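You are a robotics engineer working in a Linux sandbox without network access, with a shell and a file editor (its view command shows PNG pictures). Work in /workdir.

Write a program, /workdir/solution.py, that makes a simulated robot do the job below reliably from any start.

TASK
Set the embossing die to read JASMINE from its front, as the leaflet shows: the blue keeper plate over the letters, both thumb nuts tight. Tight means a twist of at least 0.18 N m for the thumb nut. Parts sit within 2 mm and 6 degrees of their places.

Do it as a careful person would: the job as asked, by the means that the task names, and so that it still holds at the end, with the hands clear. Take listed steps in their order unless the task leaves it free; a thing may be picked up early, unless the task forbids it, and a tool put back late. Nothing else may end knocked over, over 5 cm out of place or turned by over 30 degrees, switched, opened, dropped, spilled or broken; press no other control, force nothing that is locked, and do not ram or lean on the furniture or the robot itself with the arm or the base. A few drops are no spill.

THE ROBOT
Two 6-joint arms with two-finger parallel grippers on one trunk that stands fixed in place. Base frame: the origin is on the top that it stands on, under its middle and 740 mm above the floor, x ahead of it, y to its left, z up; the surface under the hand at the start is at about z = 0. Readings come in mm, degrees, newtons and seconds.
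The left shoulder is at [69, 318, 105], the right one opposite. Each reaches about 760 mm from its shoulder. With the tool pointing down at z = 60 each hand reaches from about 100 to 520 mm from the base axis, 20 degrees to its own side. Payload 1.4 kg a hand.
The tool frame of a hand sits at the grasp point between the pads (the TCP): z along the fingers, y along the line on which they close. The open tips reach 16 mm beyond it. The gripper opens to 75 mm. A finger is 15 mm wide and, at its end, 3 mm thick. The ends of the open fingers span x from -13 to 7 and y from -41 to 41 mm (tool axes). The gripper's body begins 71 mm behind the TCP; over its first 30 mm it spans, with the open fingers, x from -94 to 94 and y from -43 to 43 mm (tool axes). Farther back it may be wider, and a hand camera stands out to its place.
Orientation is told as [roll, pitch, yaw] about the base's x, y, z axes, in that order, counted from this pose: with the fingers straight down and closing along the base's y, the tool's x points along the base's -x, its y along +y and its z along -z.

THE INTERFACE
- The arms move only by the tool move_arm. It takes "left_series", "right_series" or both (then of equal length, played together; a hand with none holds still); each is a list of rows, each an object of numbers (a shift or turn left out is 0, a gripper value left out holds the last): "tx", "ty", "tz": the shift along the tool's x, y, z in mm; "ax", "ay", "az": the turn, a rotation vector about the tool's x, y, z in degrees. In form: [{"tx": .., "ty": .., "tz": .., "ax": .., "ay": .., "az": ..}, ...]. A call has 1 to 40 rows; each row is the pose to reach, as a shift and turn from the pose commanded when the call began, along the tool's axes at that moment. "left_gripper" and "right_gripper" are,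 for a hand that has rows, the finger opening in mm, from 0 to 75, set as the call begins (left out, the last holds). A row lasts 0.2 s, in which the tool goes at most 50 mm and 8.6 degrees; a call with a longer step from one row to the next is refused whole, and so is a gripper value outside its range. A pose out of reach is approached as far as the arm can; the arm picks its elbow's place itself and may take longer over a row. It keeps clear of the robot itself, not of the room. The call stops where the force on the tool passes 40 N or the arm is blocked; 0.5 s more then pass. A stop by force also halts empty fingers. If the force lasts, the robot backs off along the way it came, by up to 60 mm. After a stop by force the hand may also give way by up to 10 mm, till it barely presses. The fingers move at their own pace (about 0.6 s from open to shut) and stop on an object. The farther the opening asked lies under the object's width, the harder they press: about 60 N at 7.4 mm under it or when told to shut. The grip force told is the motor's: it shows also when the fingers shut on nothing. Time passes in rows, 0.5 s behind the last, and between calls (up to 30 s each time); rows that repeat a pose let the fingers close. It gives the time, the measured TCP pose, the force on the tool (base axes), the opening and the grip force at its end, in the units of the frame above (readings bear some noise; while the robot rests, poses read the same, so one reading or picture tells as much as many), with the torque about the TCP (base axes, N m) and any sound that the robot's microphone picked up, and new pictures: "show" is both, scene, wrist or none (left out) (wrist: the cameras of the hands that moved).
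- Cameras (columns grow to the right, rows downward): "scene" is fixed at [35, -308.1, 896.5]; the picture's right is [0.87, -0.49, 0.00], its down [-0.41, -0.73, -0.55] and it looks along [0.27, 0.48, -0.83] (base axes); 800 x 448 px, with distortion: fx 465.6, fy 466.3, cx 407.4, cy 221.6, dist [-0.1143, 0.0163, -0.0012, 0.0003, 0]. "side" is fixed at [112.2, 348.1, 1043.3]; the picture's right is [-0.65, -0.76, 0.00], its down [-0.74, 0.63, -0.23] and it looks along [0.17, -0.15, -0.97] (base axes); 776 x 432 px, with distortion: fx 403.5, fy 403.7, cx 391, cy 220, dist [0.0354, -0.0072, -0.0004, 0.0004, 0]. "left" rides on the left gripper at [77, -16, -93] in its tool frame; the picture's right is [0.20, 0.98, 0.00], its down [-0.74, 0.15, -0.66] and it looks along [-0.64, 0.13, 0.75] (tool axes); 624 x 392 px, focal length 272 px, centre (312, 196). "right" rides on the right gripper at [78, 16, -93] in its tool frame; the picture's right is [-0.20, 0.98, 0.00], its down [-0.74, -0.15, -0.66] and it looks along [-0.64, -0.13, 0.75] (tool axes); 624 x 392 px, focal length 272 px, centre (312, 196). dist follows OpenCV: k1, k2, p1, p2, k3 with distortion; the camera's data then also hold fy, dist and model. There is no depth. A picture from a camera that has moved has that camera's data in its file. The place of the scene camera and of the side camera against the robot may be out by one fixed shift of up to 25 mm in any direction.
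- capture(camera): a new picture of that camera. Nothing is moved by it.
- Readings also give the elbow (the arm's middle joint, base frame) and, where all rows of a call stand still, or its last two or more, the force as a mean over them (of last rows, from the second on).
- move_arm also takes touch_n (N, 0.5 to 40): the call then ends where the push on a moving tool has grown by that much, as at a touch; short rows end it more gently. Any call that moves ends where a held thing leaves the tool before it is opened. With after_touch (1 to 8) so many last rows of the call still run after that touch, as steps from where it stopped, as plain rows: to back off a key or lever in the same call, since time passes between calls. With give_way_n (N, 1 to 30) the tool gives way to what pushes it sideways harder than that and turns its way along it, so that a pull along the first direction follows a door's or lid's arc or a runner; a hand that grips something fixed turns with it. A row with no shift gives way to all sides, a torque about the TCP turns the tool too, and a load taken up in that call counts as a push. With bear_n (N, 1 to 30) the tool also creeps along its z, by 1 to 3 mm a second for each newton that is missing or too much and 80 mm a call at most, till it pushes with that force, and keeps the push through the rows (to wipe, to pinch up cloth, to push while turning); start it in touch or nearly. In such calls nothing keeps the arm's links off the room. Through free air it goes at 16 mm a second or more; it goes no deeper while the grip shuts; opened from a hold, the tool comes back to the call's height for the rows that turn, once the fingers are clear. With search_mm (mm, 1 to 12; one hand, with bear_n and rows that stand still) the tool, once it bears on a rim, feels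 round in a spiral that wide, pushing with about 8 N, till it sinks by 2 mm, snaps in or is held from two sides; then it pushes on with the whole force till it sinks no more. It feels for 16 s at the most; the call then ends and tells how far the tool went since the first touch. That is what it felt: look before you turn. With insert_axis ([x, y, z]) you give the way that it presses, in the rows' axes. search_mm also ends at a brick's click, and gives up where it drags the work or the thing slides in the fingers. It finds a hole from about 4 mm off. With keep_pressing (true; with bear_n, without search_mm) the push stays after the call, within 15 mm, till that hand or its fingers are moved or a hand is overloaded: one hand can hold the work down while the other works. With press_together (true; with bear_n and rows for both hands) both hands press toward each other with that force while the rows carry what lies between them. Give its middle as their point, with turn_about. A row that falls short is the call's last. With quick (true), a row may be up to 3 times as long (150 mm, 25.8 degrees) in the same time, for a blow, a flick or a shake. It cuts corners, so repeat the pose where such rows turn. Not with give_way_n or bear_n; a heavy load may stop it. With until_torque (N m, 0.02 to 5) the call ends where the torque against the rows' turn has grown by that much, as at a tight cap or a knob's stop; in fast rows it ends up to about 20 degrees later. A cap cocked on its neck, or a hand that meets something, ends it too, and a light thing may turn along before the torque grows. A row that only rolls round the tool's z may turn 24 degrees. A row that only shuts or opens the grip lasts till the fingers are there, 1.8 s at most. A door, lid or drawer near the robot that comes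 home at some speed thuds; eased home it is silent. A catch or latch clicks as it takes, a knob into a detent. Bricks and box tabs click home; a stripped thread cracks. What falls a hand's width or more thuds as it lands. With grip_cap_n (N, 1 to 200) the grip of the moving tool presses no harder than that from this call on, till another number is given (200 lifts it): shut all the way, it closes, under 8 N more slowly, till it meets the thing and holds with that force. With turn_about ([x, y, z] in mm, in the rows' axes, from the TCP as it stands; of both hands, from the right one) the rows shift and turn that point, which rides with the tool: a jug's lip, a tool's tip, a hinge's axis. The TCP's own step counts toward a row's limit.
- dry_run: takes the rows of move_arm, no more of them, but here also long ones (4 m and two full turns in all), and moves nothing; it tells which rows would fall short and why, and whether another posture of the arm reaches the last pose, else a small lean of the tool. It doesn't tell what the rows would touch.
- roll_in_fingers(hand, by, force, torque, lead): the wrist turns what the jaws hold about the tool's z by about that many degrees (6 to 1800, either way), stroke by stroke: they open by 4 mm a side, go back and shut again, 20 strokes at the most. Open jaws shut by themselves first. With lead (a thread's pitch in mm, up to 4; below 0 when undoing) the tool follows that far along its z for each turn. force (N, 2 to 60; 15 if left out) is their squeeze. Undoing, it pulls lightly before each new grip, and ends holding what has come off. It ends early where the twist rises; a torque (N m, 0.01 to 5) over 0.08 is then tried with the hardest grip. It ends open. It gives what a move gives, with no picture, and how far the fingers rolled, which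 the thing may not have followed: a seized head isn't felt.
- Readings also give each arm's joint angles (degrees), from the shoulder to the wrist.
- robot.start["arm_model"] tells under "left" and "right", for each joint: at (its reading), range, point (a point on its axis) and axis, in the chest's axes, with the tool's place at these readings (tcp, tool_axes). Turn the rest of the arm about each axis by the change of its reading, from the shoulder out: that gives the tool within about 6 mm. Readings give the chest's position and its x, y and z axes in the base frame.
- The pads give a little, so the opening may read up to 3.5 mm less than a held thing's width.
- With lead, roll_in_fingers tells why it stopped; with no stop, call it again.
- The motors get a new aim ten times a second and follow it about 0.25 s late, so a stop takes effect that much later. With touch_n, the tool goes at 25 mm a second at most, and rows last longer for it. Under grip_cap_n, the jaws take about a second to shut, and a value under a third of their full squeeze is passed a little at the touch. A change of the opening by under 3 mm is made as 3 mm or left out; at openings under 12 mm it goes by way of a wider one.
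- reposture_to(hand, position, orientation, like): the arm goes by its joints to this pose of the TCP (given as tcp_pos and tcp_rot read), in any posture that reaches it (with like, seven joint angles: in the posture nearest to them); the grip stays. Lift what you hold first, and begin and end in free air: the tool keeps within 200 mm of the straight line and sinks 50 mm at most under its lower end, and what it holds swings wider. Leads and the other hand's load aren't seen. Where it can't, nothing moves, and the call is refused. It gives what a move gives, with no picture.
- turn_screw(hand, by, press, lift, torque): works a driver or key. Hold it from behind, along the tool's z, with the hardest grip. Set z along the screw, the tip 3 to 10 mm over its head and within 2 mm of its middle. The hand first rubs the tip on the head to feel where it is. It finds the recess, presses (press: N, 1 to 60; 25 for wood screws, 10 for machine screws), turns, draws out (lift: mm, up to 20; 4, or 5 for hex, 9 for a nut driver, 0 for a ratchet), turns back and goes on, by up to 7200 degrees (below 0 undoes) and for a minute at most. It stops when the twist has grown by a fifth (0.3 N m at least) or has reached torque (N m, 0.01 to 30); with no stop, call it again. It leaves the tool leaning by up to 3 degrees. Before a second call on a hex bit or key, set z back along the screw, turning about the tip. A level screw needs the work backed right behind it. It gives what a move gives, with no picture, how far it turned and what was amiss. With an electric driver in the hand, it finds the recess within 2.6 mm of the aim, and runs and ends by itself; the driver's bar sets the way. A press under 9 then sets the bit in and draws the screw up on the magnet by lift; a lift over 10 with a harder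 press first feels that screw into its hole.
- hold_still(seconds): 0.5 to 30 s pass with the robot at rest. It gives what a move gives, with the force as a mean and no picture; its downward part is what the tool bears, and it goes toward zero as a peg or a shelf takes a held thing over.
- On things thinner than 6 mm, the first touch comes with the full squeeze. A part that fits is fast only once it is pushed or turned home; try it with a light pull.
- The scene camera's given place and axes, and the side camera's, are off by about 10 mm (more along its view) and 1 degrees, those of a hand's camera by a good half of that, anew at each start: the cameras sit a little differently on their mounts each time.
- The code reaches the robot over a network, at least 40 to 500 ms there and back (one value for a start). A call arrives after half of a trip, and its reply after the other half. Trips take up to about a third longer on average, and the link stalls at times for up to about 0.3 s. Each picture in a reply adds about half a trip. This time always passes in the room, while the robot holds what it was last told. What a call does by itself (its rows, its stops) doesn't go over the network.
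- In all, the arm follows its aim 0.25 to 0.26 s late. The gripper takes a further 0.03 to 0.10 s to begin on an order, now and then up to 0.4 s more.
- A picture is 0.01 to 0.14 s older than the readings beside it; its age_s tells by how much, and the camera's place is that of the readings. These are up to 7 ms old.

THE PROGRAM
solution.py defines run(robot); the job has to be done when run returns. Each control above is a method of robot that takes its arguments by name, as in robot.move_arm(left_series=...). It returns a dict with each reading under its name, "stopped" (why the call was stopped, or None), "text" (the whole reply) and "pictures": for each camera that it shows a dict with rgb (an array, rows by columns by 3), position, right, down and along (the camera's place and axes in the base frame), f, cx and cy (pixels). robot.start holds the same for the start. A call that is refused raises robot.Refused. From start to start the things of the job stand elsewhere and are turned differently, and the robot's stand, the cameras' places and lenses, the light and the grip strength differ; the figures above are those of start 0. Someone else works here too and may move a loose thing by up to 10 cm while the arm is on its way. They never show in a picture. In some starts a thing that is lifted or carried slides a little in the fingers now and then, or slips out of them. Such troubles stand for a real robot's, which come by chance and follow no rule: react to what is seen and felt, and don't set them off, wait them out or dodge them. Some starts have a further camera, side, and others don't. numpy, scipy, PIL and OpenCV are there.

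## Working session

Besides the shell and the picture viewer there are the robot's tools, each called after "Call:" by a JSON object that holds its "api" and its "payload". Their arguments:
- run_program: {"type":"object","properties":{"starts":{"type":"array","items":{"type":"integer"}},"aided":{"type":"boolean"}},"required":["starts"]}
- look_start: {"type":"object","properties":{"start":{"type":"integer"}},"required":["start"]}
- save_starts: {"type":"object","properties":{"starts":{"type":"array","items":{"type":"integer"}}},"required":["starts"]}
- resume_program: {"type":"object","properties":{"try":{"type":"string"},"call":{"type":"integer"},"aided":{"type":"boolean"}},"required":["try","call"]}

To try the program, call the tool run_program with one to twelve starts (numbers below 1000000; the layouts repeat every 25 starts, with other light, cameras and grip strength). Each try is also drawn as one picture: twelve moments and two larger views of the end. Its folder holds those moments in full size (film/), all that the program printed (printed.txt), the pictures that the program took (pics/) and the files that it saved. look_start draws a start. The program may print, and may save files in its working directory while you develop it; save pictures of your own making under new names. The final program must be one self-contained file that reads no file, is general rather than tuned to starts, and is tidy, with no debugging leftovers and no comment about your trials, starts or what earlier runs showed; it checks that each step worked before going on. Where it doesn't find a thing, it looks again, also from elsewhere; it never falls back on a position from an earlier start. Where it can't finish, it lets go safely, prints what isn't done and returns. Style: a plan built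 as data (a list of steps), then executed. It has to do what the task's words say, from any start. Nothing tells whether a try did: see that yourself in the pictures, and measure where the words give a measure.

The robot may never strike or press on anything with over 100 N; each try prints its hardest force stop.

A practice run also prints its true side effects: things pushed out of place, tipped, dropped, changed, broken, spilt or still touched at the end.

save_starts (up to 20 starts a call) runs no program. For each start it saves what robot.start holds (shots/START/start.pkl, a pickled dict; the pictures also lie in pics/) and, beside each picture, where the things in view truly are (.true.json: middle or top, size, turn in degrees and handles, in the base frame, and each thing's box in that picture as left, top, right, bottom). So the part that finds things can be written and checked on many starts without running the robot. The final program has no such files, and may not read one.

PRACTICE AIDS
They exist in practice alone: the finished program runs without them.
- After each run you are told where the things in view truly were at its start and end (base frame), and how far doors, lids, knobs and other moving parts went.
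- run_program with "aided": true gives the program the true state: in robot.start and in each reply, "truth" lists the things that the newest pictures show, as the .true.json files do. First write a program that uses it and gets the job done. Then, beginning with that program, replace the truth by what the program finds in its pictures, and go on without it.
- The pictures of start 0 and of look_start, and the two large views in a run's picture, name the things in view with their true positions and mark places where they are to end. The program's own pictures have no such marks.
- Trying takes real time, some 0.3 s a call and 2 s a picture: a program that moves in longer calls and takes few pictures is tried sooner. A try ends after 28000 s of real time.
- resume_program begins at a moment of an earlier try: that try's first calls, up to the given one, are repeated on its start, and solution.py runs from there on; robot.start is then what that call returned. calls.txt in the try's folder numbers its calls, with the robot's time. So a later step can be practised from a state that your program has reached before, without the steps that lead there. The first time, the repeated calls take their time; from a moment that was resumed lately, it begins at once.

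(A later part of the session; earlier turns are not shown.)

```bash
cd /workdir; cat src/50_hand.py src/60_grasp.py
```

```text
# ---------------------------------------------------------------- one arm and its hand

# What is wrong with an arm's readings: six joint offsets, six sags, six plays,
# an offset of the tool, and a shift of the base.
ERROR_MEAN = np.r_[np.zeros(12), -0.2, np.zeros(14)]
ERROR_SPREAD = np.array([1.5, 1.5, 2, 3.5, 3, 2.5, 0.01, 0.6, 0.6, 0.8, 0.8, 0.4,
                         0.15, 0.1, 0.1, 0.1, 0.15, 0.15, 1.2, 1.2, 1.5, 0.5, 0.5, 0.5, 5, 5, 0.5])
LAG = np.array([0.2, 0.7, 0.5, 0.45, 0.3, 0.4])  # how far friction keeps the joints behind their command
TREMOR = np.array([0.3, 0.7, -0.7, 0.55, 0.4, 0.5])  # a shake of the joints that just overcomes it
STIFFNESS = np.array([80, 80, 80, 10, 10, 10]) * np.radians(1000)  # N mm a degree
WEIGHTS = {"block": 0.4, "nut": 0.7, "plate": 1.85}


class Trouble(Exception):
    """A step did not go as it should."""


class Unreachable(Trouble):
    """An arm cannot get to a pose."""


def levers(side, joints, point=(0, 0, 0)):
    """The torque on each joint from a unit weight at a point of the tool."""
    links = link_poses(side, joints)
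    return np.stack([(apply(link, axis) - link[..., :3, 3]) * np.cross(UP, apply(links[-1], point) - link[..., :3, 3])
                     for link, axis in zip(links, joint_layout(side)[1])], -2).sum(-1)


def joint_errors(side, joints, errors, push=0.0):
    return errors[..., :6] + errors[..., 6:12] * levers(side, joints) / 300 + errors[..., 12:18] * push


def true_tool(side, joints, errors, push=0.0):
    tool = link_poses(side, joints + joint_errors(side, joints, errors, push))[-1] @ nudge(errors[..., 18:24])
    return shifted(tool, errors[..., 24:])


def camera_of(picture):
    return pose(picture["position"], Rotation.from_matrix(
        np.array([picture[k] for k in ("right", "down", "along")]).T).as_matrix())


class Hand:
    """Moves an arm in true poses, and keeps track of its readings, its command and what it holds."""

    def __init__(self, robot, side, things):
        self.robot, self.side, self.things = robot, side, things
        self.other, self.load = None, None
        self.hold, self.source = None, None  # the load's pose in the tool's frame, and where it was taken from
        self.parked, self.doubt = False, 4.0  # doubt: by how many degrees the tool may be misread
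        self.shyness = 0.0  # grows whenever the robot finds that the hand comes too close to its body
        self.trail, self.dice = [], np.random.default_rng(0)  # the last waypoints, and a source of new ones
        self.errors, self.command, self.anchored = ERROR_MEAN, None, False
        self.note(robot.start)
        self.command = self.reading
        self.mount = self.told_mount = inverse(self.reading) @ camera_of(robot.start["pictures"][side])
        self.goal, self.open_view = self.tool, View(robot.start["pictures"][side])
        mask_fingers(self.open_view, self.mount, 75)

    def note(self, reply):
        def told(name):
            return reply[f"{self.side}_{name}"]
        self.reply, self.width, self.force = reply, told("gripper_width"), np.array(told("wrist_force"))
        self.torque = np.array(told("wrist_torque"))
        axes = Rotation.from_euler("xyz", told("tcp_rot"), degrees=True).as_matrix() @ TOOL_DOWN
        self.reading = pose(told("tcp_pos"), axes)
        self.joints = solve_joints(self.side, self.reading)
        if not np.isfinite(self.joints).all():
            self.joints = np.delete(np.array(told("joint angles"), float), 2)
        self.push = np.zeros(6) if self.command is None else np.nan_to_num(
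            np.tanh((solve_joints(self.side, self.command) - self.joints) / 0.3))

    @property
    def tool(self):
        return true_tool(self.side, self.joints, self.errors, self.push)

    @property
    def base(self):
        return joint_layout(self.side)[0][0]

    def aim(self, tool):
        """The joint readings at which the tool truly has this pose."""
        joints = solve_joints(self.side, shifted(tool, -self.errors[24:]) @ inverse(nudge(self.errors[18:24])))
        return joints - joint_errors(self.side, joints - self.errors[:6], self.errors)

    # -------- what is possible

    def balls(self, joints, opening=None, loaded=True):
        load = self.load if loaded else None
        extra = [np.c_[apply(self.hold, load.balls()[:, :3]), load.balls()[:, 3]]] if load else []
        joints = np.atleast_2d(joints)
        return arm_balls(link_poses(self.side, joints + self.errors[:6]), true_tool(self.side, joints, self.errors),
                         self.width if opening is None else opening, extra)

    def room(self, joints, opening=None, ignore=(), alone=False, wary=0.0):
        """How far the arm keeps from everything, in each of these postures; alone leaves out the other arm and the load."""
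        centres, radii = self.other.balls(self.other.joints)
        others = None if alone else (centres[0][radii > 18], radii[radii > 18] + 25)
        things = [thing for thing in self.things if thing not in (self.load, self.other.load, *ignore)]
        balls = self.balls(joints, opening, not alone)
        return np.minimum(clearance(*balls, things, others, wary), own_clearance(*balls) - self.shyness - wary)

    def sees(self, tools, points):
        """For each pose of the tool: the share of the points that its camera has in view past the open fingers."""
        pixels = self.open_view.pixels(apply(inverse(tools @ self.mount), points))
        return View.sample(self.open_view.clear, pixels).mean(1)

    def leeway(self, joints):
        """How many degrees each posture keeps from the ends of the joints' ranges and from a straight elbow."""
        limits = JOINT_LIMITS + np.array([0, 0, 17, 0, 8, 0])[:, None] * (1, 0) - np.eye(6)[4][:, None] * (0, 8)
        return np.nan_to_num(np.minimum(joints - limits[:, 0], limits[:, 1] - joints).min(-1), nan=-99)

    def eased(self, tool, slack=0.0):
        """The pose or, to bring it within reach, one that leans a little or lies up to slack mm nearer."""
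        outward = rot((0, 0, np.degrees(np.arctan2(*(tool[:2, 3] - self.base[:2])[::-1]))))[:, 0]
        back, lean, _ = grid(np.linspace(0, slack, 7), (0, 3, -3, 6, -6, 10, -10), 0).T
        tools = moved(tool, np.c_[np.outer(-back, outward), np.outer(lean, np.cross(outward, UP))])
        return tools[np.argmin(back / 5 + np.abs(lean) + 20 * np.maximum(2 - self.leeway(self.aim(tools)), 0))]

    def way_to(self, goal):
        """Postures that lead from the present one to the goal without coming close to anything."""
        ends = np.array([self.joints, goal])
        tools, rooms = true_tool(self.side, ends, self.errors), self.room(ends)

        def roomy(postures, wanted):
            away = np.linalg.norm(true_tool(self.side, postures, self.errors)[:, None, :3, 3] - tools[:, :3, 3], axis=-1)
            return self.room(postures) >= np.minimum((rooms - 1.5 + wanted * away / 180).min(1), wanted)

        def passable(a, b, wanted=22):
            return all(roomy(between(a, b, step), wanted).all() for step in (7, 1.2))

        if passable(*ends):
            return ends
        nodes = list(self.trail)
        for tool, joints in zip(tools, ends):
            inward = (self.base - tool[:3, 3]) * (1, 1, 0)
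            steps = [up * UP + back * inward / norm(inward) for up in (30, 70, 140, 230) for back in (0, 60, 140)]
            steps += [shift + 30 * UP for shift in grid((-70, 0, 70), (-70, 0, 70), 0)]
            nodes += list(self.aim(shifted(tool, steps)))
            nodes += [(joints[0], *bend, 90, joints[5])
                      for bend in ((-25, 135, 60), (-10, 90, 70), (15, 55, 70), (-15, 65, 65), (-30, 70, 45))]
        for wanted, count, least in ((22, 60, (-35, 45, 0)), (9, 80, (-45, 25, -20)), (4, 200, (-60, 20, -60))):
            nodes = np.vstack([nodes, self.dice.uniform((ends[:, 0].min() - 25, *least, 60, -90),
                                                        (ends[:, 0].max() + 25, 45, 145, 85, 120, 90), (count, 6))])
            nodes = nodes[self.leeway(nodes) > 2]
            way = shortest_way(np.vstack([ends[0], nodes[roomy(nodes, wanted)], goal]),
                               functools.partial(passable, wanted=wanted), 5 * count)
            if way is not None:
                self.trail = [*self.trail[-8:], *way[1:-1]]
                return way
        raise Unreachable(f"the {self.side} arm finds no free way")

    # -------- moving

    def play(self, poses, opening=None, may_stop=False, **options):
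        """Run rows through these poses, which are given as the arm reads them."""
        self.anchor()
        if opening is not None:
            options[f"{self.side}_gripper"] = float(opening)
        ends = np.concatenate([self.command[None], poses])
        parts = (np.linalg.norm(gap(ends[:-1], ends[1:]).reshape(-1, 2, 3), axis=2) / (48, 8.3)).max(1) // 1 + 1
        poses = [moved(a, gap(a, b) * (k + 1) / n) for a, b, n in zip(ends, ends[1:], parts) for k in range(int(n))]
        for first in range(0, len(poses), 40):
            part = np.array(poses[first:first + 40])
            steps = inverse(self.command) @ part
            rows = [dict(zip(("tx", "ty", "tz", "ax", "ay", "az"), row))
                    for row in np.c_[steps[:, :3, 3], rot_vector(steps)].tolist()]
            reply = self.robot.move_arm(**{f"{self.side}_series": rows}, **options)
            self.command = part[-1]
            self.note(reply)
            if reply["stopped"] or "out of reach" in reply["text"]:
                self.anchored = False
                self.shyness = min(24.0, self.shyness + 6 * ("would meet" in reply["text"]))
                if reply["stopped"] and not may_stop:
                    raise Trouble(f"the {self.side} arm was stopped: {reply['stopped']}")
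                if norm(gap(self.reading, poses[-1])[:3]) > 16 and not may_stop:
                    raise Unreachable(f"the {self.side} arm falls short")
                return reply["stopped"]
        return None

    def anchor(self):
        """After a call that fell short: command the pose that is read, so that the command is known again."""
        if not self.anchored:
            angles = Rotation.from_matrix(self.reading[:3, :3] @ TOOL_DOWN).as_euler("xyz", degrees=True)
            self.command = self.reading
            with contextlib.suppress(self.robot.Refused):
                self.note(self.robot.reposture_to(hand=self.side, position=self.reading[:3, 3].tolist(),
                                                  orientation=angles.tolist(), like=self.reply[f"{self.side}_joint angles"]))
                self.anchored = True

    def drive(self, postures, press=0.0, **options):
        """One row for each posture, commanded so that the soft joints bear the load and press down with press."""
        if self.load:
            postures = postures - WEIGHTS[self.load.kind] * levers(self.side, postures, self.hold[:3, 3]) / STIFFNESS
        postures = postures + press * levers(self.side, postures, TIP) / STIFFNESS
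        return self.play(link_poses(self.side, postures)[-1], **options)

    def follow(self, postures, step=30.0, **options):
        """Move through postures, with rows of at most step mm that start and end gently and lead the friction."""
        postures = np.vstack([between(a, b, 0.5)[:-1] for a, b in zip(postures, postures[1:])] + [postures[-1]])
        poses = link_poses(self.side, postures)[-1]
        gaps = gap(poses[:-1], poses[1:])
        length = np.r_[0, np.cumsum(np.maximum.reduce([
            np.linalg.norm(gaps[:, :3], axis=1) / step, np.linalg.norm(gaps[:, 3:], axis=1) / 7,
            np.abs(np.diff(postures, axis=0)).max(1) / 8]))]
        count = int(length[-1]) + 2
        marks = np.clip((np.arange(count + 1) - 0.5) / (count - 1), 0, 1) * length[-1]
        rows = np.stack([np.interp(marks, length, postures[:, k]) for k in range(6)], 1)
        leads = itertools.accumulate(np.diff(rows, axis=0), lambda lead, change: np.clip(lead + 4 * change, -LAG, LAG),
                                     initial=np.zeros(6))
        return self.drive(rows[1:] + np.array(list(leads))[1:], **options)

    def travel(self, tool, parking=False, **options):
        """Move the tool to a pose by a free way, with the other arm parked."""
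        goal = self.aim(tool)
        if self.leeway(goal) < 0:
            raise Unreachable(f"the {self.side} arm cannot reach that far")
        if not parking:
            self.other.park()
        self.goal, self.parked = tool, False
        for tolerance in (2.5, 5, 5):
            way = self.way_to(goal)
            with contextlib.suppress(Unreachable):
                self.follow(way, 25.0 if self.load else 40.0, **options)
            if np.abs(self.joints - goal).max() < tolerance:
                return
            self.anchored = False
        raise Unreachable(f"the {self.side} arm falls short")

    def park(self):
        """Draw the arm back to its own side."""
        if not self.parked:
            postures = np.array([(-swing, -18, 108, 65, 90, 0) for swing in (50, 70, 90, 110)], float)
            best = postures[np.argmax(self.room(postures, 75, alone=True))]
            self.travel(true_tool(self.side, best, self.errors), parking=True)
            self.parked = True

    def line(self, start, end, count):
        postures = self.aim(moved(start, np.linspace(0, 1, count + 1)[:, None] * gap(start, end)))
        if self.leeway(postures[1:]).min() < -1.5:
            raise Unreachable(f"the {self.side} arm cannot reach that far")
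        return np.where(np.isfinite(postures), postures, self.joints)

    def glide(self, tool, step=10.0, **options):
        """Move the tool in a straight line."""
        postures = self.line(self.tool, tool, int(norm(gap(self.tool, tool)) / 8) + 1)
        self.goal = tool
        return self.follow(postures, step, **options)

    def rise(self, height, step=8.0, **options):
        self.glide(self.eased(shifted(self.tool, height * UP)), step, **options)

    def settle(self, tool, within=1.0, height=1.5, tries=4):
        """Bring the tool to a pose close by: a dying tremor shakes off the joints' friction."""
        tremor = np.r_[np.linspace(2.4, 0.7, 11) * (-1) ** np.arange(11), 0][:, None] * TREMOR
        aim = tool
        for attempt in range(tries):
            miss = gap(self.tool, tool)
            if norm(miss[:2]) < within and abs(miss[2]) < height and norm(miss[3:]) < within:
                break
            aim = moved(aim, 0.8 * miss) if attempt else aim
            self.drive(self.line(self.tool, aim, 1)[-1] + tremor)
        self.goal = tool

    def grip(self, opening, **options):
        self.anchor()
        self.play([self.command] * 2, opening, **options)

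    def look(self):
        self.anchor()
        self.play([self.command], show="wrist")
        view = View(self.reply["pictures"][self.side], self.tool @ self.mount)
        view.opening = self.width
        mask_fingers(view, self.mount, self.width)
        return view

    def look_from(self, tool):
        self.travel(tool, opening=75)
        if self.mount is self.told_mount:
            self.learn_mount()
        return self.look()

    def learn_mount(self):
        """Find the camera's place on the tool, from the fingers nearly shut and open."""
        views = []
        for opening in (16, 75):
            self.grip(opening)
            views.insert(0, self.look())
            views[0].clear[:] = 1
        mount, share = find_mount(views, self.told_mount)
        self.mount = mount if share > 0.4 else self.told_mount.copy()


class Calibration:
    """Learns the arms' errors from sightings of things that lie level at a known height, and of the fixed die."""

    def __init__(self, hands):
        self.hands, self.sightings, self.die = hands, [], None

    def add(self, hand, found, height, is_die=False):
        if sum(s[0] is hand and s[3] == is_die and norm(s[1] - hand.joints) < 6 for s in self.sightings) >= 2:
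            return
        lever = np.eye(6)
        lever[:3, 3:] = np.radians(np.cross(np.eye(3), found.pose[:3, 3] - hand.tool[:3, 3]).T)
        spread = 6 * np.linalg.inv(found.information + np.eye(6) / 400) \
            + lever @ np.diag(np.array([0.5, 0.5, 0.6, 0.2, 0.2, 0.2]) ** 2) @ lever.T
        if not is_die:
            spread += np.diag([1e6, 1e6, 0, 0, 0, 1e6])
        elif self.die is None:
            self.die = np.r_[found.pose[:2, 3], yaw_of(found.pose)]
        self.sightings.append((hand, hand.joints, hand.push, is_die, inverse(hand.tool) @ found.pose,
                               flat(*found.pose[:2, 3], height, yaw_of(found.pose)),
                               np.linalg.inv(np.linalg.cholesky(spread))))
        self.solve()

    def turn_die(self):
        """The die turns out to stand the other way round."""
        half_turn = flat(0, 0, 0, 180)
        self.die[2] += 180
        self.sightings = [(*s[:4], s[4] @ half_turn, s[5] @ half_turn, s[6]) for s in self.sightings]

    def misses(self, errors, dies):
        result = []
        for k, hand in enumerate(self.hands):
            own = [s[1:] for s in self.sightings if s[0] is hand]
            if own:
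                joints, push, is_die, seen, level, weight = map(np.array, zip(*own))
                seen = true_tool(hand.side, joints, errors[:, k, None], push) @ seen
                result.append((weight @ gap(np.where(is_die[:, None, None], dies, level), seen)[..., None])[..., 0])
        return np.concatenate(result, 1)

    def solve(self):
        state = np.r_[self.hands[0].errors, self.hands[1].errors, np.zeros(3) if self.die is None else self.die]
        mean, prior = np.r_[ERROR_MEAN, ERROR_MEAN, state[-3:]], np.r_[ERROR_SPREAD, ERROR_SPREAD, [1e3] * 3] ** -2.0
        for turn in range(4):
            states = state + np.vstack([0 * state, 0.01 * np.eye(len(state))])
            misses = self.misses(states[:, :-3].reshape(len(states), 2, -1),
                                 flat(states[:, -3], states[:, -2], DIE_TOP, states[:, -1])[:, None])
            trust = np.repeat(1 / (1 + (misses[0] ** 2).sum(1) / (12 if turn else 400)), 6)
            slopes = (misses[1:] - misses[0]).reshape(len(state), -1) * 100
            state = state + np.linalg.solve((slopes * trust) @ slopes.T + np.diag(prior),
                                            prior * (mean - state) - slopes @ (trust * misses[0].ravel()))
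        self.hands[0].errors, self.hands[1].errors = state[:-3].reshape(2, -1)
        self.die = None if self.die is None else state[-3:]


# ---------------------------------------------------------------- ways to hold the parts

TIP = np.array([0.5, 0.0, 16.3])
WIDTHS = {"block": 18.0, "plate": 48.0, "nut": 28.4}
RIM_TILT, RIM_OPENING = 66.0, 22.0


def facing(yaw, tilt):
    """Tool axes with the fingers pointing down, and by tilt toward the direction yaw."""
    return rot((0, 0, yaw)) @ rot((0, -tilt, 0)) @ TOOL_DOWN


def pinch(yaw, tilt, ahead, height, at=(0, 0, 0)):
    """The tool's pose with its tip so far ahead of a point and so high above it."""
    axes = facing(yaw, tilt)
    return pose(at + rot((0, 0, yaw)) @ (ahead, 0, height) - axes @ TIP, axes)


def nut_pinch(yaw, tilt):
    return pinch(yaw, tilt, 0.13 * tilt - 2, 6.5 + 0.03 * tilt)


def grasps(kind):
    """The tool's poses in the part's own frame, and what each costs."""
    if kind == "block":
        found = [(pinch(yaw, tilt, 0.22 * tilt - 3.4, 14.5 + 0.03 * tilt), abs(tilt - 8) / 25)
                 for yaw in (0, 180) for tilt in (-10, 0, 8, 16, 24, 30, 35, 38, 40, 42, 44, 48, 52)]
    elif kind == "nut":
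        found = [(nut_pinch(yaw, tilt), tilt / 25) for yaw in range(0, 360, 15) for tilt in (0, 10, 20, 28, 34, 40, 45)]
    else:
        found = [(pinch(yaw, tilt, 0.08 * tilt - 1, 2 + 0.08 * tilt), tilt / 25)
                 for yaw in (0, 180) for tilt in (0, 8, 16, 24, 30, 35, 40, 44)]
    return np.array([grasp for grasp, _ in found]), np.array([cost for _, cost in found])


def fetching_grasps(kind):
    """Grasps that serve only to bring a part nearer: across a block, or with one finger under a rim
    and the other on top, where the hand lies nearly flat and reaches farthest."""
    if kind == "block":
        tools = [pinch(yaw, tilt, 0.22 * tilt - 3.4, 14.5 + 0.03 * tilt) for yaw in (90, 270) for tilt in range(0, 51, 10)]
        return np.array(tools), np.tile(np.arange(6) * 0.4, 2)
    if kind == "nut":
        found = [(yaw, RIM_TILT + more, rot((0, 0, yaw)) @ (-9.5 - more / 3, 0, 3.5), 3 + more)
                 for yaw in range(0, 360, 5) for more in (0, 3)]
    else:
        found = [(end + turn, RIM_TILT, rot((0, 0, end)) @ (-108, -0.3 * turn, -9), 3 + abs(turn) / 30)
                 for end in (0, 180) for turn in range(-50, 51, 10)]
    tools = [pinch(yaw, tilt, 0, 0, lower_tip - RIM_OPENING / 2 * facing(yaw, tilt)[:, 0])
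             @ pose(axes=rot((0, 0, roll))) for yaw, tilt, lower_tip, _ in found for roll in (-90, 90)]
    return np.array(tools), np.repeat([cost for *_, cost in found], 2)


def tilt_of(tools):
    return np.degrees(np.arccos(np.clip(-tools[..., 2, 2], -1, 1)))


def by_rim(tools):
    return np.abs(tools[..., 2, 1]) > 0.6


def above(tools, height):
    """The poses from which these grasps are reached; a rim is reached from behind."""
    return shifted(tools, height * UP - 32 * by_rim(tools)[..., None] * tools[..., :3, 2] * (1, 1, 0))


def awkwardness(hand, tools, opening=None, ignore=(), lift=35.0, wary=0.0):
    """How awkward it is to work at each of these tool poses and above it; infinite where it cannot be done.
    Without an opening, only the joints count."""
    joints = hand.aim(np.stack([tools, above(tools, lift)]).reshape(2, -1, 4, 4))
    leeway = hand.leeway(joints).min(0)
    room = np.where(leeway > 2, 9.0, -1.0)
    if opening is not None and (leeway > 2).any():
        room[leeway > 2] = np.minimum(*[hand.room(postures[leeway > 2], opening, ignore=ignore, alone=True, wary=wary)
                                        for postures in joints]) + 1
    cost = np.where(room >= 0, 5 / np.maximum(leeway, 2) + 1 / (np.maximum(room, 0) + 0.7), np.inf)
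    return cost.reshape(tools.shape[:-2])


def between_pads(hold, kind):
    """The part's pose in the tool's frame once the pads have centred it and squared it up."""
    axis = np.argmax(np.abs(hold[1, :3]))
    normal, pivot = hold[:3, axis] * np.sign(hold[1, axis]), apply(inverse(hold), TIP)
    pivot[axis] = MIDDLES[kind] * (axis == 2)
    if kind == "nut" and axis < 2:
        normal, pivot = (0, 1, 0) - hold[1, 2] * hold[:3, 2], np.array([0, 0, 12.0])
    axes = rot(np.degrees(np.cross(normal, (0, 1, 0)))) @ hold[:3, :3]
    return pose(apply(hold, pivot) * (1, 0, 1) - axes @ pivot, axes)


def vantages(hand, point, distances, steepness=0.3):
    """Tool poses from which the hand's camera has the point in view, best first, with their costs."""
    spots = [apply(hand.mount, distance * np.array(ray))
             for distance in distances for ray in ((0, -0.24, 0.97), (0, 0, 1))]
    axes = np.array([facing(yaw, tilt) for yaw in range(0, 360, 15) for tilt in (-15, 0, 12, 24, 36, 46)])
    tools = np.concatenate([pose(point - axes @ spot, axes) for spot in spots])
    joints, eyes = hand.aim(tools), (tools @ hand.mount)[:, :3, 3]
    leeway, away = hand.leeway(joints), np.linalg.norm(eyes - point, axis=1)
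    steep = (eyes[:, 2] - point[2]) / away
    keep = (leeway > 5) & (steep > steepness) & (tools[:, 2, 3] > 65)
    if keep.any():
        keep[keep] = hand.room(joints[keep], 75, alone=True) > 10 + 7 * hand.doubt
    for thing in hand.things:
        if thing.kind in ("leaflet", "stand") and keep.any():
            keep[keep] = ~thing.hides(eyes[keep], point)
    costs = (4 / leeway + 2.5 * (1 - steep) + away / 150 + np.abs(joints - hand.joints).max(1) / 200)[keep]
    return tools[keep][np.argsort(costs)], np.sort(costs)
```

```bash
cd /workdir; ls runs/047_start31/ov | head -60; sed -n 173,260p runs/047_start31/out.txt | cut -c1-260
```

```text
0012_spot_die.jpg
0014_spot_die.jpg
0016_spot_die.jpg
0018_spot_die.jpg
0020_spot_die.jpg
0022_spot_die.jpg
0024_spot_die.jpg
0031_spot_die.jpg
0033_spot_die.jpg
0035_spot_die.jpg
0037_spot_die.jpg
0039_spot_die.jpg
0041_spot_die.jpg
0043_spot_die.jpg
0046_spot_tray.jpg
0052_spot_plate.jpg
0054_spot_nut.jpg
0056_spot_nut.jpg
0058_spot_block.jpg
0060_spot_block.jpg
0063_again.jpg
0066_spot_tray.jpg
0072_spot_block.jpg
0074_spot_block.jpg
0076_spot_block.jpg
0080_again.jpg
0083_spot_tray.jpg
0089_spot_block.jpg
0092_again.jpg
0095_spot_tray.jpg
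0101_spot_block.jpg
0103_spot_block.jpg
0105_spot_block.jpg
0108_again.jpg
0111_spot_tray.jpg
0116_spot_tray.jpg
0122_spot_block.jpg
0126_spot_block.jpg
0128_spot_block.jpg
0132_again.jpg
0136_die.jpg
0136_held.jpg
0140_die.jpg
0140_held.jpg
0143_die.jpg
0143_held.jpg
0151_die.jpg
0151_held.jpg
0159_die.jpg
0159_held.jpg
0167_die.jpg
0167_held.jpg
0175_die.jpg
0175_held.jpg
0178_die.jpg
0178_held.jpg
0184_die.jpg
0184_held.jpg
0192_die.jpg
0192_held.jpg
[255|572s] trouble with 'set the letter E': the letter E does not go onto its seat
[256|573s] play 2 0 None w 16.8 52.1 [-0.03  0.02 -0.01] [-1.1  0.  -1.4] 
[261|584s] set down letter E lean 0 [240. 320.   0.]
[263|590s] spot l letter E 150 [-0.32 -3.21  2.43 -0.18  0.01 -1.5 ] 0.88 94 [240. 317.   0.] -121 ([222.0, 325.0, 15.0], -119.0, 0)
[263|590s] move letter E left cost 1.7 tilt 8 final
[265|594s] spot l letter E 20 [0.17 1.49 0.02 0.02 0.28 0.43] 0.84 114 [240. 318.   0.] -121 ([222.0, 325.0, 15.0], -119.0, 0)
[269|603s] again [-0.14 -0.09  0.05 -0.   -0.02  0.07] 0.89 121
[270|604s] play 2 0 None w 17.1 52.2 [-0.01 -0.01  0.02] [-0.9 -0.3 -0.3] 
[273|610s] held [-0.07  0.01 -0.14  0.02  0.13  0.01] 0.8/55 0.8/55 0.5/25 0.4/32 0.7/47 0.7/44 0.7/44 ([268.0, 184.0, 58.0], -135.0, 1)
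[273|610s] die l [-0.01  0.24 -0.21 -0.25  0.18 -0.04] 0.89 201
[276|616s] held [ 0.04  0.02 -0.02  0.01  0.02 -0.01] 0.8/54 0.8/53 0.5/26 0.5/36 0.4/33 0.5/33 0.7/47 ([268.0, 184.0, 43.0], -136.0, 0)
[276|616s] die l [ 0.15  0.41 -0.3  -0.34  0.19  0.11] 0.89 218
[276|616s] aimed [-0.34 -0.01 14.35  0.13  0.2  -0.29] 8 -137 letter E ([268.0, 184.0, 43.0], -136.0, 0)
[277|618s] sink [-0.03  0.4  -0.53 -0.1   0.27 -0.09] [ 0.6  0.4 -1. ]
[278|621s] sink [ 0.09 -0.01  0.63 -0.18  0.06 -0.03] [-0.8 -0.7 -1.2]
[278|621s] work_in True [ 0.06  0.39  0.1  -0.18  0.06 -0.03]
[280|624s] done: set the letter E
[280|624s] ===== set the letter N
[280|624s] move letter N left cost 4.4 tilt 40 spot [420. 500.   0.] -150 rim False
[282|630s] spot l letter N 20 NONE None [651. 472.   4.] -156 ([632.0, 500.0, 19.0], -152.0, 0)
[284|632s] spot l letter N 20 [17.1   9.47 -0.25 -0.3   0.44  1.31] 0.92 98 [668. 482.   4.] -155 ([632.0, 500.0, 19.0], -152.0, 0)
[284|632s] move letter N left cost 4.8 tilt 44 spot [420. 500.   0.] -120 rim False
[286|635s] spot l letter N 20 [ 0.34  0.3   1.7  -0.32  0.47  0.16] 0.96 102 [669. 482.   4.] -155 ([632.0, 500.0, 19.0], -152.0, 0)
[291|647s] again NONE 0.30 39
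[294|653s] spot l tray 150 NONE None [585. 412.   0.] 24 ([560.0, 431.0, 7.0], -152.0, 0)
[299|660s] spot l tray 150 [0. 0. 0. 0. 0. 0.] None [585. 412.   0.] 24 ([560.0, 431.0, 7.0], -152.0, 0)
[303|666s] tray [('J', 483, 394, -159, 0), ('A', 524, 414, -156, 0), ('S', 506, 345, -153, 0), ('M', 632, 406, -153, 0), ('I', 547, 365, -156, 0), ('N', 650, 471, -156, 0), ('E', 282, 175, -137, 0), ('T', 671, 425, -156, 0), ('O', 566, 434, -159, 0), ('L', 588
[303|666s] move letter N left cost 4.3 tilt 40 spot [420. 500.   0.] -150 rim False
[305|670s] spot l letter N 20 NONE None [650. 471.   4.] -156 ([632.0, 500.0, 19.0], -152.0, 0)
[309|674s] spot l letter N 20 NONE None [650. 471.   4.] -156 ([632.0, 500.0, 19.0], -152.0, 0)
[310|677s] STOPPED move_arm stopped in row 6 (left hand): the arm was blocked; the commanded pose is now the measured one
[310|677s] trouble with 'set the letter N': the left arm was stopped: stopped in row 6 (left hand): the arm was blocked; the commanded pose is now the measured one
[313|680s] spot l letter N 150 [ 8.26  7.64 -1.83  0.08 -0.21  1.19] 0.93 99 [658. 479.   4.] -155 ([632.0, 500.0, 19.0], -152.0, 0)
[313|680s] move letter N left cost 4.5 tilt 42 spot [420. 500.   0.] -150 rim False
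[317|686s] spot l letter N 20 [10.93  2.09  1.52 -0.14  0.33  0.06] 1.00 107 [669. 481.   4.] -155 ([632.0, 500.0, 19.0], -152.0, 0)
[317|686s] move letter N left cost 4.9 tilt 44 spot [420. 500.   0.] -120 rim False
[319|689s] spot l letter N 20 [ 0.38  0.38  1.51 -0.3   0.32 -0.18] 0.93 99 [669. 481.   4.] -155 ([632.0, 500.0, 19.0], -152.0, 0)
[323|698s] again NONE 0.29 37
[326|703s] spot l tray 150 [57.5 30.   0.   0.   0.   0. ] None [642. 442.   0.] 24 ([560.0, 431.0, 7.0], -152.0, 0)
[330|709s] tray [('J', 483, 394, -159, 1), ('A', 528, 417, -156, 0), ('S', 739, 557, -153, 0), ('M', 634, 408, -153, 0), ('I', 552, 367, -156, 0), ('N', 652, 475, -153, 0), ('E', 282, 175, -137, 0), ('T', 674, 427, -156, 0), ('O', 571, 436, -159, 0), ('L', 594
[330|709s] move letter N left cost 4.4 tilt 40 spot [420. 470.   0.] -150 rim False
[334|715s] spot l letter N 20 NONE None [652. 475.   4.] -153 ([632.0, 500.0, 19.0], -152.0, 0)
[336|717s] spot l letter N 20 [13.45  6.01  1.1  -0.07  0.33 -1.25] 0.92 111 [665. 481.   4.] -154 ([632.0, 500.0, 19.0], -152.0, 0)
[336|717s] move letter N left cost 4.6 tilt 44 spot [420. 470.   0.] -120 rim False
[338|720s] spot l letter N 20 [2.65 1.8  0.18 0.13 0.53 0.96] 0.98 118 [668. 482.   4.] -153 ([632.0, 500.0, 19.0], -152.0, 0)
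[343|731s] again NONE 0.26 34
[346|736s] spot l tray 150 NONE None [642. 442.   0.] 24 ([560.0, 431.0, 7.0], -152.0, 0)
[351|744s] spot l tray 150 [-57.5 -30.    0.    0.    0.    0. ] None [585. 412.   0.] 24 ([560.0, 431.0, 7.0], -152.0, 0)
[355|750s] tray [('J', 483, 394, -153, 0), ('A', 524, 414, -156, 0), ('S', 506, 345, -153, 0), ('M', 632, 407, -153, 0), ('I', 547, 364, -153, 0), ('N', 649, 473, -156, 0), ('E', 282, 175, -137, 0), ('T', 671, 426, -156, 0), ('O', 566, 433, -159, 0), ('L', 588
[355|750s] move letter N left cost 4.3 tilt 40 spot [420. 500.   0.] -150 rim False
[357|754s] spot l letter N 20 NONE None [649. 473.   4.] -156 ([632.0, 500.0, 19.0], -152.0, 0)
[359|756s] spot l letter N 20 NONE None [649. 473.   4.] -156 ([632.0, 500.0, 19.0], -152.0, 0)
[360|759s] STOPPED move_arm stopped in row 7 (left hand): the arm was blocked; the commanded pose is now the measured one
[360|759s] trouble with 'set the letter N': the left arm was stopped: stopped in row 7 (left hand): the arm was blocked; the commanded pose is now the measured one
[363|762s] spot l letter N 150 [ 8.9   5.66 -2.01  0.14  0.06  1.3 ] 0.93 99 [658. 478.   4.] -155 ([632.0, 500.0, 19.0], -152.0, 0)
[363|762s] move letter N left cost 4.5 tilt 42 spot [420. 500.   0.] -150 rim False
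[365|766s] spot l letter N 20 NONE None [658. 478.   4.] -155 ([632.0, 500.0, 19.0], -152.0, 0)
[369|770s] spot l letter N 20 NONE None [658. 478.   4.] -155 ([632.0, 500.0, 19.0], -152.0, 0)
[370|773s] STOPPED move_arm stopped in row 7 (left hand): the arm was blocked; the commanded pose is now the measured one
[370|773s] trouble with 'set the letter N': the left arm was stopped: stopped in row 7 (left hand): the arm was blocked; the commanded pose is now the measured one
[373|777s] spot l letter N 150 [ 1.08  0.4  -1.99 -0.29 -0.14 -1.47] 0.96 116 [659. 479.   4.] -156 ([632.0, 500.0, 19.0], -152.0, 0)
[373|777s] move letter N left cost 4.5 tilt 42 spot [420. 500.   0.] -150 rim False
[375|780s] spot l letter N 20 NONE None [659. 479.   4.] -156 ([632.0, 500.0, 19.0], -152.0, 0)
[377|782s] spot l letter N 20 NONE None [659. 479.   4.] -156 ([632.0, 500.0, 19.0], -152.0, 0)
[378|785s] STOPPED move_arm stopped in row 7 (left hand): the arm was blocked; the commanded pose is now the measured one
[378|785s] trouble with 'set the letter N': the left arm was stopped: stopped in row 7 (left hand): the arm was blocked; the commanded pose is now the measured one
[381|788s] spot l letter N 150 [ 0.25  0.05 -1.48 -0.22  0.06  0.09] 0.96 116 [659. 479.   4.] -156 ([632.0, 500.0, 19.0], -152.0, 0)
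[381|788s] move letter N left cost 4.5 tilt 42 spot [420. 500.   0.] -150 rim False
[383|792s] spot l letter N 20 NONE None [659. 479.   4.] -156 ([632.0, 500.0, 19.0], -152.0, 0)
[387|796s] spot l letter N 20 [ 2.99  1.07 -1.78 -0.1   0.29  1.31] 0.98 105 [662. 480.   4.] -155 ([632.0, 500.0, 19.0], -152.0, 0)
[392|808s] again [-0.77 -0.37 -2.14  0.16 -0.14  0.66] 0.81 97
[396|816s] again [-0.82  0.16  0.72  0.12 -0.06  0.25] 0.73 95
[397|817s] play 2 0 None w 16.8 51.8 [ 0.   -0.03 -0.06] [-1.8 -0.4 -0.5] 
[404|831s] set down letter N lean 0 [420. 500.   0.]
[406|837s] spot l letter N 150 [-2.83 -3.03  0.96 -0.14  0.36 -0.99] 0.77 100 [417. 497.   0.] -151 ([392.0, 511.0, 15.0], -149.0, 0)
[406|837s] move letter N left cost 1.9 tilt 8 final
[408|843s] spot l letter N 20 [ 0.75  1.8  -1.59 -0.07  0.09 -0.01] 0.87 118 [418. 499.   0.] -151 ([392.0, 511.0, 15.0], -149.0, 0)
[410|846s] again [-0.87 -0.07 -0.69 -0.02  0.1   0.14] 0.85 116
[411|848s] play 2 0 None w 17.1 51.9 [0.   0.01 0.02] [-1.  -0.5  1.6] 
[414|855s] held [-0.06  0.01 -0.12  0.02  0.16 -0.  ] 0.7/49 0.7/50 0.7/46 0.3/26 0.4/34 0.7/46 0.7/52 ([282.0, 199.0, 61.0], -135.0, 0)
[414|855s] die l [ 0.08  0.04 -0.22 -0.03  0.27 -0.05] 0.93 209
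[418|864s] held [-0.02  0.06 -0.01  0.02  0.   -0.  ] 0.6/43 0.6/43 0.5/30 0.3/28 0.3/28 0.6/35 0.6/39 ([282.0, 198.0, 44.0], -135.0, 0)
[418|864s] die l [-0.25 -0.37  0.03 -0.06  0.35 -0.07] 0.89 217
[418|864s] aimed [-0.35  0.51 14.55  0.25 -0.02  0.19] 8 -137 letter N ([282.0, 198.0, 44.0], -135.0, 0)
[419|867s] sink [-0.3   0.98 -0.49  0.33 -0.14 -0.01] [-1.2 -0.1 -0.8]
[420|869s] sink [ 0.26  0.2  -0.06 -0.01 -0.19 -0.38] [ 0.1  0.6 -0.4]
[420|869s] work_in True [-0.04  1.18 -0.55 -0.01 -0.19 -0.38]
[422|873s] done: set the letter N
```

```bash
cd /workdir; cat dev/harness.py; cat dev/ov.py; cat dev/t19.py dev/t23.py dev/t42.py
```

```text
# dev harness: logs, overlays, checkpoints at each step, resume
from dbg import *
import lib,traceback
CFG=dict(stop=None,resume=None)
def wrap_fn(owner,name,after=None,before=None):
    f=getattr(owner,name)
    def g(*a,**k):
        st=before(*a,**k) if before else None
        r=f(*a,**k)
        if after:after(r,st,*a,**k)
        return r
    setattr(owner,name,g)
LAST=[None]
def _bf(r,st,view,shape,*a,**k):LAST[0]=(r,shape)
wrap_fn(lib,'best_fit',_bf)
def tname(th):return {'block':f'letter {(th.letter or "").lower()} block','plate':'keeper plate','tray':'letter tray'}.get(th.kind)
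def tru(th):
    if th.kind=='nut':return [(t['centre'],t['yaw'],t['tilt']) for t in TRUTH.get('nuts',[])]
    t=TRUTH.get(tname(th));return t and (t['centre'],t['yaw'],t['tilt'])
def _sp(r,st,b,h,v,th,near,span,turn=None):
    f=LAST[0];say('spot',h.side[0],th,span,'NONE' if r is None else gap(st,r),f and f'{f[0].share:.2f} {f[0].count}',th.pose[:3,3].round(),round(yaw_of(th.pose)),tru(th) or '')
    overlay('spot_'+th.kind,v,[(f[1],f[0].pose)] if f else [],1.5)
def _sp0(b,h,v,th,*a):LAST[0]=None;return th.pose
wrap_fn(lib.Bench,'spot',_sp,_sp0)
FIT=[]
def _ft(r,st,views,shape,*a,**k):r.shape=shape;FIT.append(r);del FIT[:-14]
wrap_fn(lib,'fit',_ft)
def _sd(r,st,b,h,v):
    f=max(FIT[-6:],key=Fit.merit)
    say('die',h.side[0],'NONE' if r is st else gap(st,r),f'{f.share:.2f} {f.count}');overlay('die',v,[(f.shape,f.pose)]+([(h.load.shape(True),h.tool@h.hold)] if h.load else []),1.5)
wrap_fn(lib.Bench,'see_die',_sd,lambda b,h,v:b.die.pose)
def _sh(v,st,h):
    say('held',gap(st,h.hold),' '.join(f'{f.share:.1f}/{f.count}' for f in FIT[-7:]),tru(h.load) or '');overlay('held',v,[(h.load.shape(True),h.tool@h.hold)],*((1.5,) if h.load.kind=='plate' else (3,(200,100,440,300))))
wrap_fn(lib,'see_held',_sh,lambda h:h.hold)
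wrap_fn(lib,'take',None,lambda b,th,m:say('move',th,m.hand.side,f'cost {m.cost:.1f} tilt {180-lean_of(m.grasp):.0f}','final' if m.final else f'spot {m.goal[:3,3]} {yaw_of(m.goal):.0f} rim {by_rim(m.grasp)}'))
def _sa(r,st,b,h,th,where):
    f=max(FIT[-3 if th.kind=='plate' else -1:],key=Fit.merit)
    say('again','NONE' if r is None else gap(where,r),f'{f.share:.2f} {f.count}');overlay('again',LOOK[0],[(th.shape(),f.pose)],1.5)
LOOK=[None]
wrap_fn(lib.Hand,'look',lambda v,st,h:LOOK.__setitem__(0,v))
wrap_fn(lib.Bench,'see_again',_sa)
wrap_fn(lib,'sink',lambda r,st,h,T:say('sink',gap(T,h.tool),h.force))
wrap_fn(lib,'rub',lambda r,st,h,T,rad,sw:say('rub',rad,gap(T,h.tool),h.force))
wrap_fn(lib,'work_in',lambda r,st,h,T,k:say('work_in',r,gap(T,h.tool)),lambda h,T,k:say('aimed',gap(T,h.tool),round(float(tilt_of(T))),round(yaw_of(T)),h.load,tru(h.load) or ''))
wrap_fn(lib,'nut_height',lambda r,st,b,h,n:say('nut height',r[1],' '.join(f'{f.share:.2f}' for f in FIT[-5:]),tru(n)))
wrap_fn(lib,'stroke_poses',lambda r,*a:say('strokes',r[0].side,5*len(r[1]),round(180-lean_of(r[1][0]))))
wrap_fn(lib,'find_mount',lambda r,st,v,t:say('mount',round(r[1],2),gap(t,r[0])))
wrap_fn(lib.Bench,'find_front',lambda r,st,b:say('front',r,b.faces))
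wrap_fn(lib.Bench,'find_leaflet',lambda r,st,b,m:say('leaflet',[(t.pose[:2,3],round(yaw_of(t.pose))) for t in b.all('leaflet')],tt('leaflet')))
wrap_fn(lib.Bench,'read_tray',lambda r,st,b:say('tray',[(t.letter,*t.pose[:2,3].round().astype(int).tolist(),round(yaw_of(t.pose)),t.margin) for t in b.all('block')]))
def _pl(r,st,h,poses,opening=None,may_stop=False,**o):
    if 'until_torque' in o or (opening in(0,lib.STROKE_GRIP)) or (len(poses)==1 and 'show' not in o):say('play',len(poses),opening,r,'w',h.width,h.reply[h.side+'_grip_force'],h.torque,h.force,extra(h.reply)[:120] if r else '')
wrap_fn(lib.Hand,'play',_pl)
wrap_fn(lib,'read_word',lambda r,st,b:say('word',*r))
VIEWS=[]
wrap_fn(lib.Hand,'look',lambda v,st,h:VIEWS.append((NOW[0],h.side,v.rgb.astype(np.uint8),v.camera,h.mount,h.width)) if CFG.get('views') else None)
lib.Thing.fallen=False
def _ff(r,st,v,th,others,near,span,hid):
    say('fallen?',th,span,[(round(lean_of(f.pose)),apply(f.pose,lib.MIDDLES[th.kind]*UP).round().tolist(),round(f.share,2),f.count) for f in r],tru(th) or '')
    overlay('fallen_'+th.kind,v,[(lib.block_shape() if th.kind=='block' else th.shape(),f.pose) for f in r],1.5)
    FALL.append((NOW[0],copy.deepcopy((th,others)),near,span,tru(th)));pickle.dump(FALL,open('fall.pkl','wb'))
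FALL=[]
wrap_fn(lib,'fit_fallen',_ff)
wrap_fn(lib,'set_down',lambda r,th,h,m:say('set down',th,f'lean {lean_of(m.goal):.0f}',m.goal[:3,3]),lambda h,m:h.load)
def drop_test(b,names,seed):
    rng=np.random.default_rng(seed)
    for name in names:
        th=b.block(name) if len(name)==1 else b.all(name[:-1])[int(name[-1])]
        say('===== drop',name);checkpoint((b,'drop'),'drop'+name)
        try:
            for _ in range(4):
                if th.margin:b.seek(th)
                m=lib.choose_move(b,th,lib.seats_of(b,th))
                if lib.take(b,th,m):break
            h=m.hand;to=(b.die.pose@m.goal if m.final else m.goal)[:3,3]-h.tool[:3,3];to[2]=0
            for _ in range(60):
                T=shifted(h.tool,to/norm(to)*rng.uniform(0,min(norm(to),CFG.get('far',200)))+rng.uniform(0,35)*UP)
                if th.kind!='plate':T=T@nudge(np.array([0,0,0,rng.uniform(-30,30),rng.uniform(-45,45),0]))
                if h.leeway(h.aim(T))>3 and h.room(h.aim(T))[0]>8:break
            h.travel(T);h.grip(75);h.glide(h.eased(shifted(h.tool,25*UP)));h.grip(0)
            say('dropped at',h.tool[:3,3])
            for k in range(8):
                try:
                    lib.recover(b)
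                    if th.margin:b.seek(th)
                    if not th.fallen:say('STANDS',th,tru(th));break
                    m=lib.stopover_move(b,th,lib.seats_of(b,th))
                    if lib.take(b,th,m):lib.set_down(m.hand,m)
                except lib.Trouble as e:say('trouble',e);th.margin=1
            else:say('GAVE UP',th)
        except lib.Trouble as e:say('drop trouble',e);lib.recover(b)
class Stop(BaseException):pass
def _pf(b,step):
    say('=====',step[0]);checkpoint((b,step[0]),step[0].split()[0]+step[0].split()[-1])
    if CFG['stop'] and CFG['stop'] in step[0]:raise Stop
wrap_fn(lib,'perform',None,_pf)
lib.print=lambda *a:(say(*a),'done' in a[0][:4] or print(*a))
def run(robot):
    try:
        if isinstance(CFG['resume'],list):
            CFG.update(min(CFG['resume'],key=lambda c:abs(max(h.reply['t'] for h in restore(robot,c['resume'])[0].hands)-robot.start['t'])))
        if CFG.get('drops'):
            b,name=restore(robot,CFG['resume']);drop_test(b,CFG['drops'],CFG.get('seed',0));raise Stop
        if CFG['resume']:
            b,name=restore(robot,CFG['resume']);plan=lib.SURVEY+(lib.assembly(b) if not name.startswith('find') else [])
            if name.startswith('set'):plan=[p for p in plan if not(p[0].startswith('set') and p[2].seat is not None)];k=3
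            else:k=[p[0] for p in plan].index(name)
            lib.Bench.__init__=lambda s,r:s.__dict__.update(b.__dict__);lib.SURVEY=plan[k:]
            if not name.startswith('find'):lib.assembly=lambda b:[]
            if CFG.get('slipped'):
                h=b.hands[CFG['slipped'][0]=='r'];th=b.block(CFG['slipped'][1])
                for g in b.hands:g.note(robot.start);g.anchored=False
                h.parked=False;h.load=th;h.hold=inverse(lib.grasps('block')[0][4]);lib.recover(b)
        lib.run(Spy(robot))
    except Stop:pass
    except Exception:
        say(traceback.format_exc());print(traceback.format_exc()[-700:])
    finally:
        save()
        if VIEWS:pickle.dump(VIEWS,open('views.pkl','wb'))
import sys,glob,cv2
sys.path.insert(0,'/workdir/dev')
from lib import sheet
run,cols,wd=sys.argv[1],int(sys.argv[2]),int(sys.argv[3]);ims=[]
for p in sys.argv[4:]:
    for f in sorted(glob.glob(f'/workdir/runs/{run}/{p}' if '/' in p else f'/workdir/runs/{run}/ov/*{p}*')):
        im=cv2.imread(f);im=cv2.resize(im,(wd,int(wd*im.shape[0]/im.shape[1])),interpolation=cv2.INTER_AREA);cv2.putText(im,f.split('/')[-1][:-4],(4,14),0,.5,(0,255,255),1);ims.append(im)
sheet(ims,cols)
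from lib import *
def views(run):
    out={}
    for n,side,rgb,cam,mount,w in pickle.load(open(f'/workdir/runs/{run}/views.pkl','rb')):
        v=View(dict(rgb=rgb,f=272,cx=312,cy=196,position=cam[:3,3],right=cam[:3,0],down=cam[:3,1],along=cam[:3,2]));v.opening=w;mask_fingers(v,mount,w);v.mount=mount;out[n]=v
    return out
if __name__=='__main__':
  V=views('031_start4');D=flat(340,195,24,46)
  for n in(37,39,41):
    v=V[n];sc,w=search([v],PATTERNS['die'],D[:3,3],28,2.5,46+np.arange(-9,10,3))[0];print(n,round(sc,2),gap(D,w))
    for x in(-40,-20,0,20,40):
        f=fit([v],die_shape,D@pose((x,0,0)),(15,15,3,1,1,4),(8,7,5,3.5,2.5,2));print(x,round(f.share,2),f.count,gap(np.eye(4),inverse(D)@f.pose))
from t20 import *
import re
def dieviews(run):
    return [(int(m[1]),m[2]) for m in re.finditer(r'^\[(\d+)\|\d+s\] die (\w)',open(f'/workdir/runs/{run}/out.txt').read(),re.M)]
def state(run,n):
    c=max((int(f.split('_')[-1][:-4]),f) for f in glob.glob(f'/workdir/runs/{run}/ck_*') if int(f.split('_')[-1][:-4])<n)[1]
    return U(open(c,'rb')).load()[0]
if __name__=='__main__':
  for run,lo,hi in(('034_start0',60,460),('034_start3',170,430)):
    V=views(run);print(run)
    for n,s in dieviews(run):
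        if not lo<n<hi:continue
        b,step=state(run,n);v=V[n];h=b.hands[s=='r'];tool=v.camera@inverse(v.mount);D=b.die.pose
        parts=[p for p in b.things if p.seat is not None and p.kind!='nut']
        k='block' if 'set' in step else 'plate' if 'plate' in step else 'nut'
        hold={'block':flat(0,0,0),'plate':0,'nut':0}
        # approximate held part as a hider
        H=[]
        if k=='plate':H=[Thing('plate',flat(*apply(tool,TIP)-(0,0,4),yaw_of(D)))]
        elif k=='block':H=[Thing('block',flat(*apply(tool,TIP)-(0,0,15),yaw_of(D)),1)]
        else:H=[Thing('nut',flat(*apply(tool,TIP)-(0,0,7),yaw_of(tool)))] if v.opening<35 else [Thing('nut',D@flat(x,0,z)) for x in STUDS for z in(8,16)]
        hid=lambda P,e:np.any([t.hides(P,e) for t in H],0)
        out=[]
        pt=D@pose(apply(inverse(D),apply(tool,TIP))*(1,0,0)+(0,0,0 if k=='block' else 26))
        for sp,noise in(((3,3,2,.6,.6,.6),.5),((2,2,1.2,.35,.35,.35),2.)):
            f=fit([v],filled_die_shape(parts),D,sp,(10,7,5,3.5,2.5,2),hid,noise)
            g=gap(np.eye(4),inverse(pt)@f.pose@inverse(D)@pt);out.append(f'{g} {f.share:.2f} {f.count}')
        print(n,k,len(parts),*out)
# print calls of a run: python3 t42.py RUN lo hi side
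from lib import *
run,lo,hi,side=sys.argv[1],int(sys.argv[2]),int(sys.argv[3]),sys.argv[4]
LOG,STATE=pickle.load(open(f'/workdir/runs/{run}/log.pkl','rb'))
for n,name,kw,res in LOG:
    if lo<=n<=hi and side+'_tcp_pos' in res:
        ex=' | '.join(l for l in res['text'].split('\n') if l and not l.startswith(('left_','right_','chest','t:')))[:int(sys.argv[5]) if len(sys.argv)>5 else 200]
        print(n,round(res['t']),name[:4],{k[-7:]:v for k,v in kw.items() if k not in('position','orientation','like')},np.round(res[side+'_tcp_pos']),np.delete(np.round(res[side+'_joint angles']),2),res[side+'_gripper_width'],ex)
```

```bash
cd /workdir; rm -f dev/m.png; python3 dev/ov.py 047_start31 3 620 0058_spot 0060_spot 0063_again 0128_spot 0132_again 0136_held 0140_held 0143_held 0291_again; cd dev; python3 t42.py 047_start31 303 312 left 160
```

```text
303 666 move {'show': 'wrist'} [649. 467.  70.] [-16.  54.  47.  38.  92.   3.] 75.0 left joints allow a turn about the tool's z of: [120.0, -110.0]
304 669 move {'gripper': 37.0} [601. 471.  65.] [-17.  64.  22.  67.  95.  10.] 37.0 left joints allow a turn about the tool's z of: [130.0, -110.0]
305 670 move {'show': 'wrist'} [603. 472.  68.] [-17.  64.  22.  67.  95.  10.] 37.0 left joints allow a turn about the tool's z of: [130.0, -110.0]
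306 671 move {'gripper': 37.0} [605. 470.  97.] [-17.  62.  18.  69.  93.   9.] 37.0 left joints allow a turn about the tool's z of: [130.0, -110.0]
307 672 repo {'hand': 'left'} [610. 471. 114.] [-17.  62.  17.  68.  93.   9.] 37.0 
308 673 move {'gripper': 37.0} [604. 470.  95.] [-17.  60.  24.  66.  93.   9.] 37.0 left joints allow a turn about the tool's z of: [130.0, -110.0]
309 674 move {'show': 'wrist'} [603. 470.  97.] [-17.  59.  25.  65.  93.   9.] 37.0 left joints allow a turn about the tool's z of: [130.0, -110.0]
310 677 move {'gripper': 75.0} [497. 400. 130.] [-13.  30.  65.  63.  92.   6.] 75.0 left joints allow a turn about the tool's z of: [130.0, -110.0] | stops so far: 1 | stopped in row 6 (left hand): the arm was blocked; the commanded pose is now
311 678 repo {'hand': 'left'} [492. 398. 119.] [-12.  31.  67.  63.  92.   6.] 75.0 stops so far: 1
312 679 move {'gripper': 75.0} [590. 472.  74.] [-18.  50.  47.  52.  90.   1.] 75.0 left joints allow a turn about the tool's z of: [120.0, -120.0] | stops so far: 1
```

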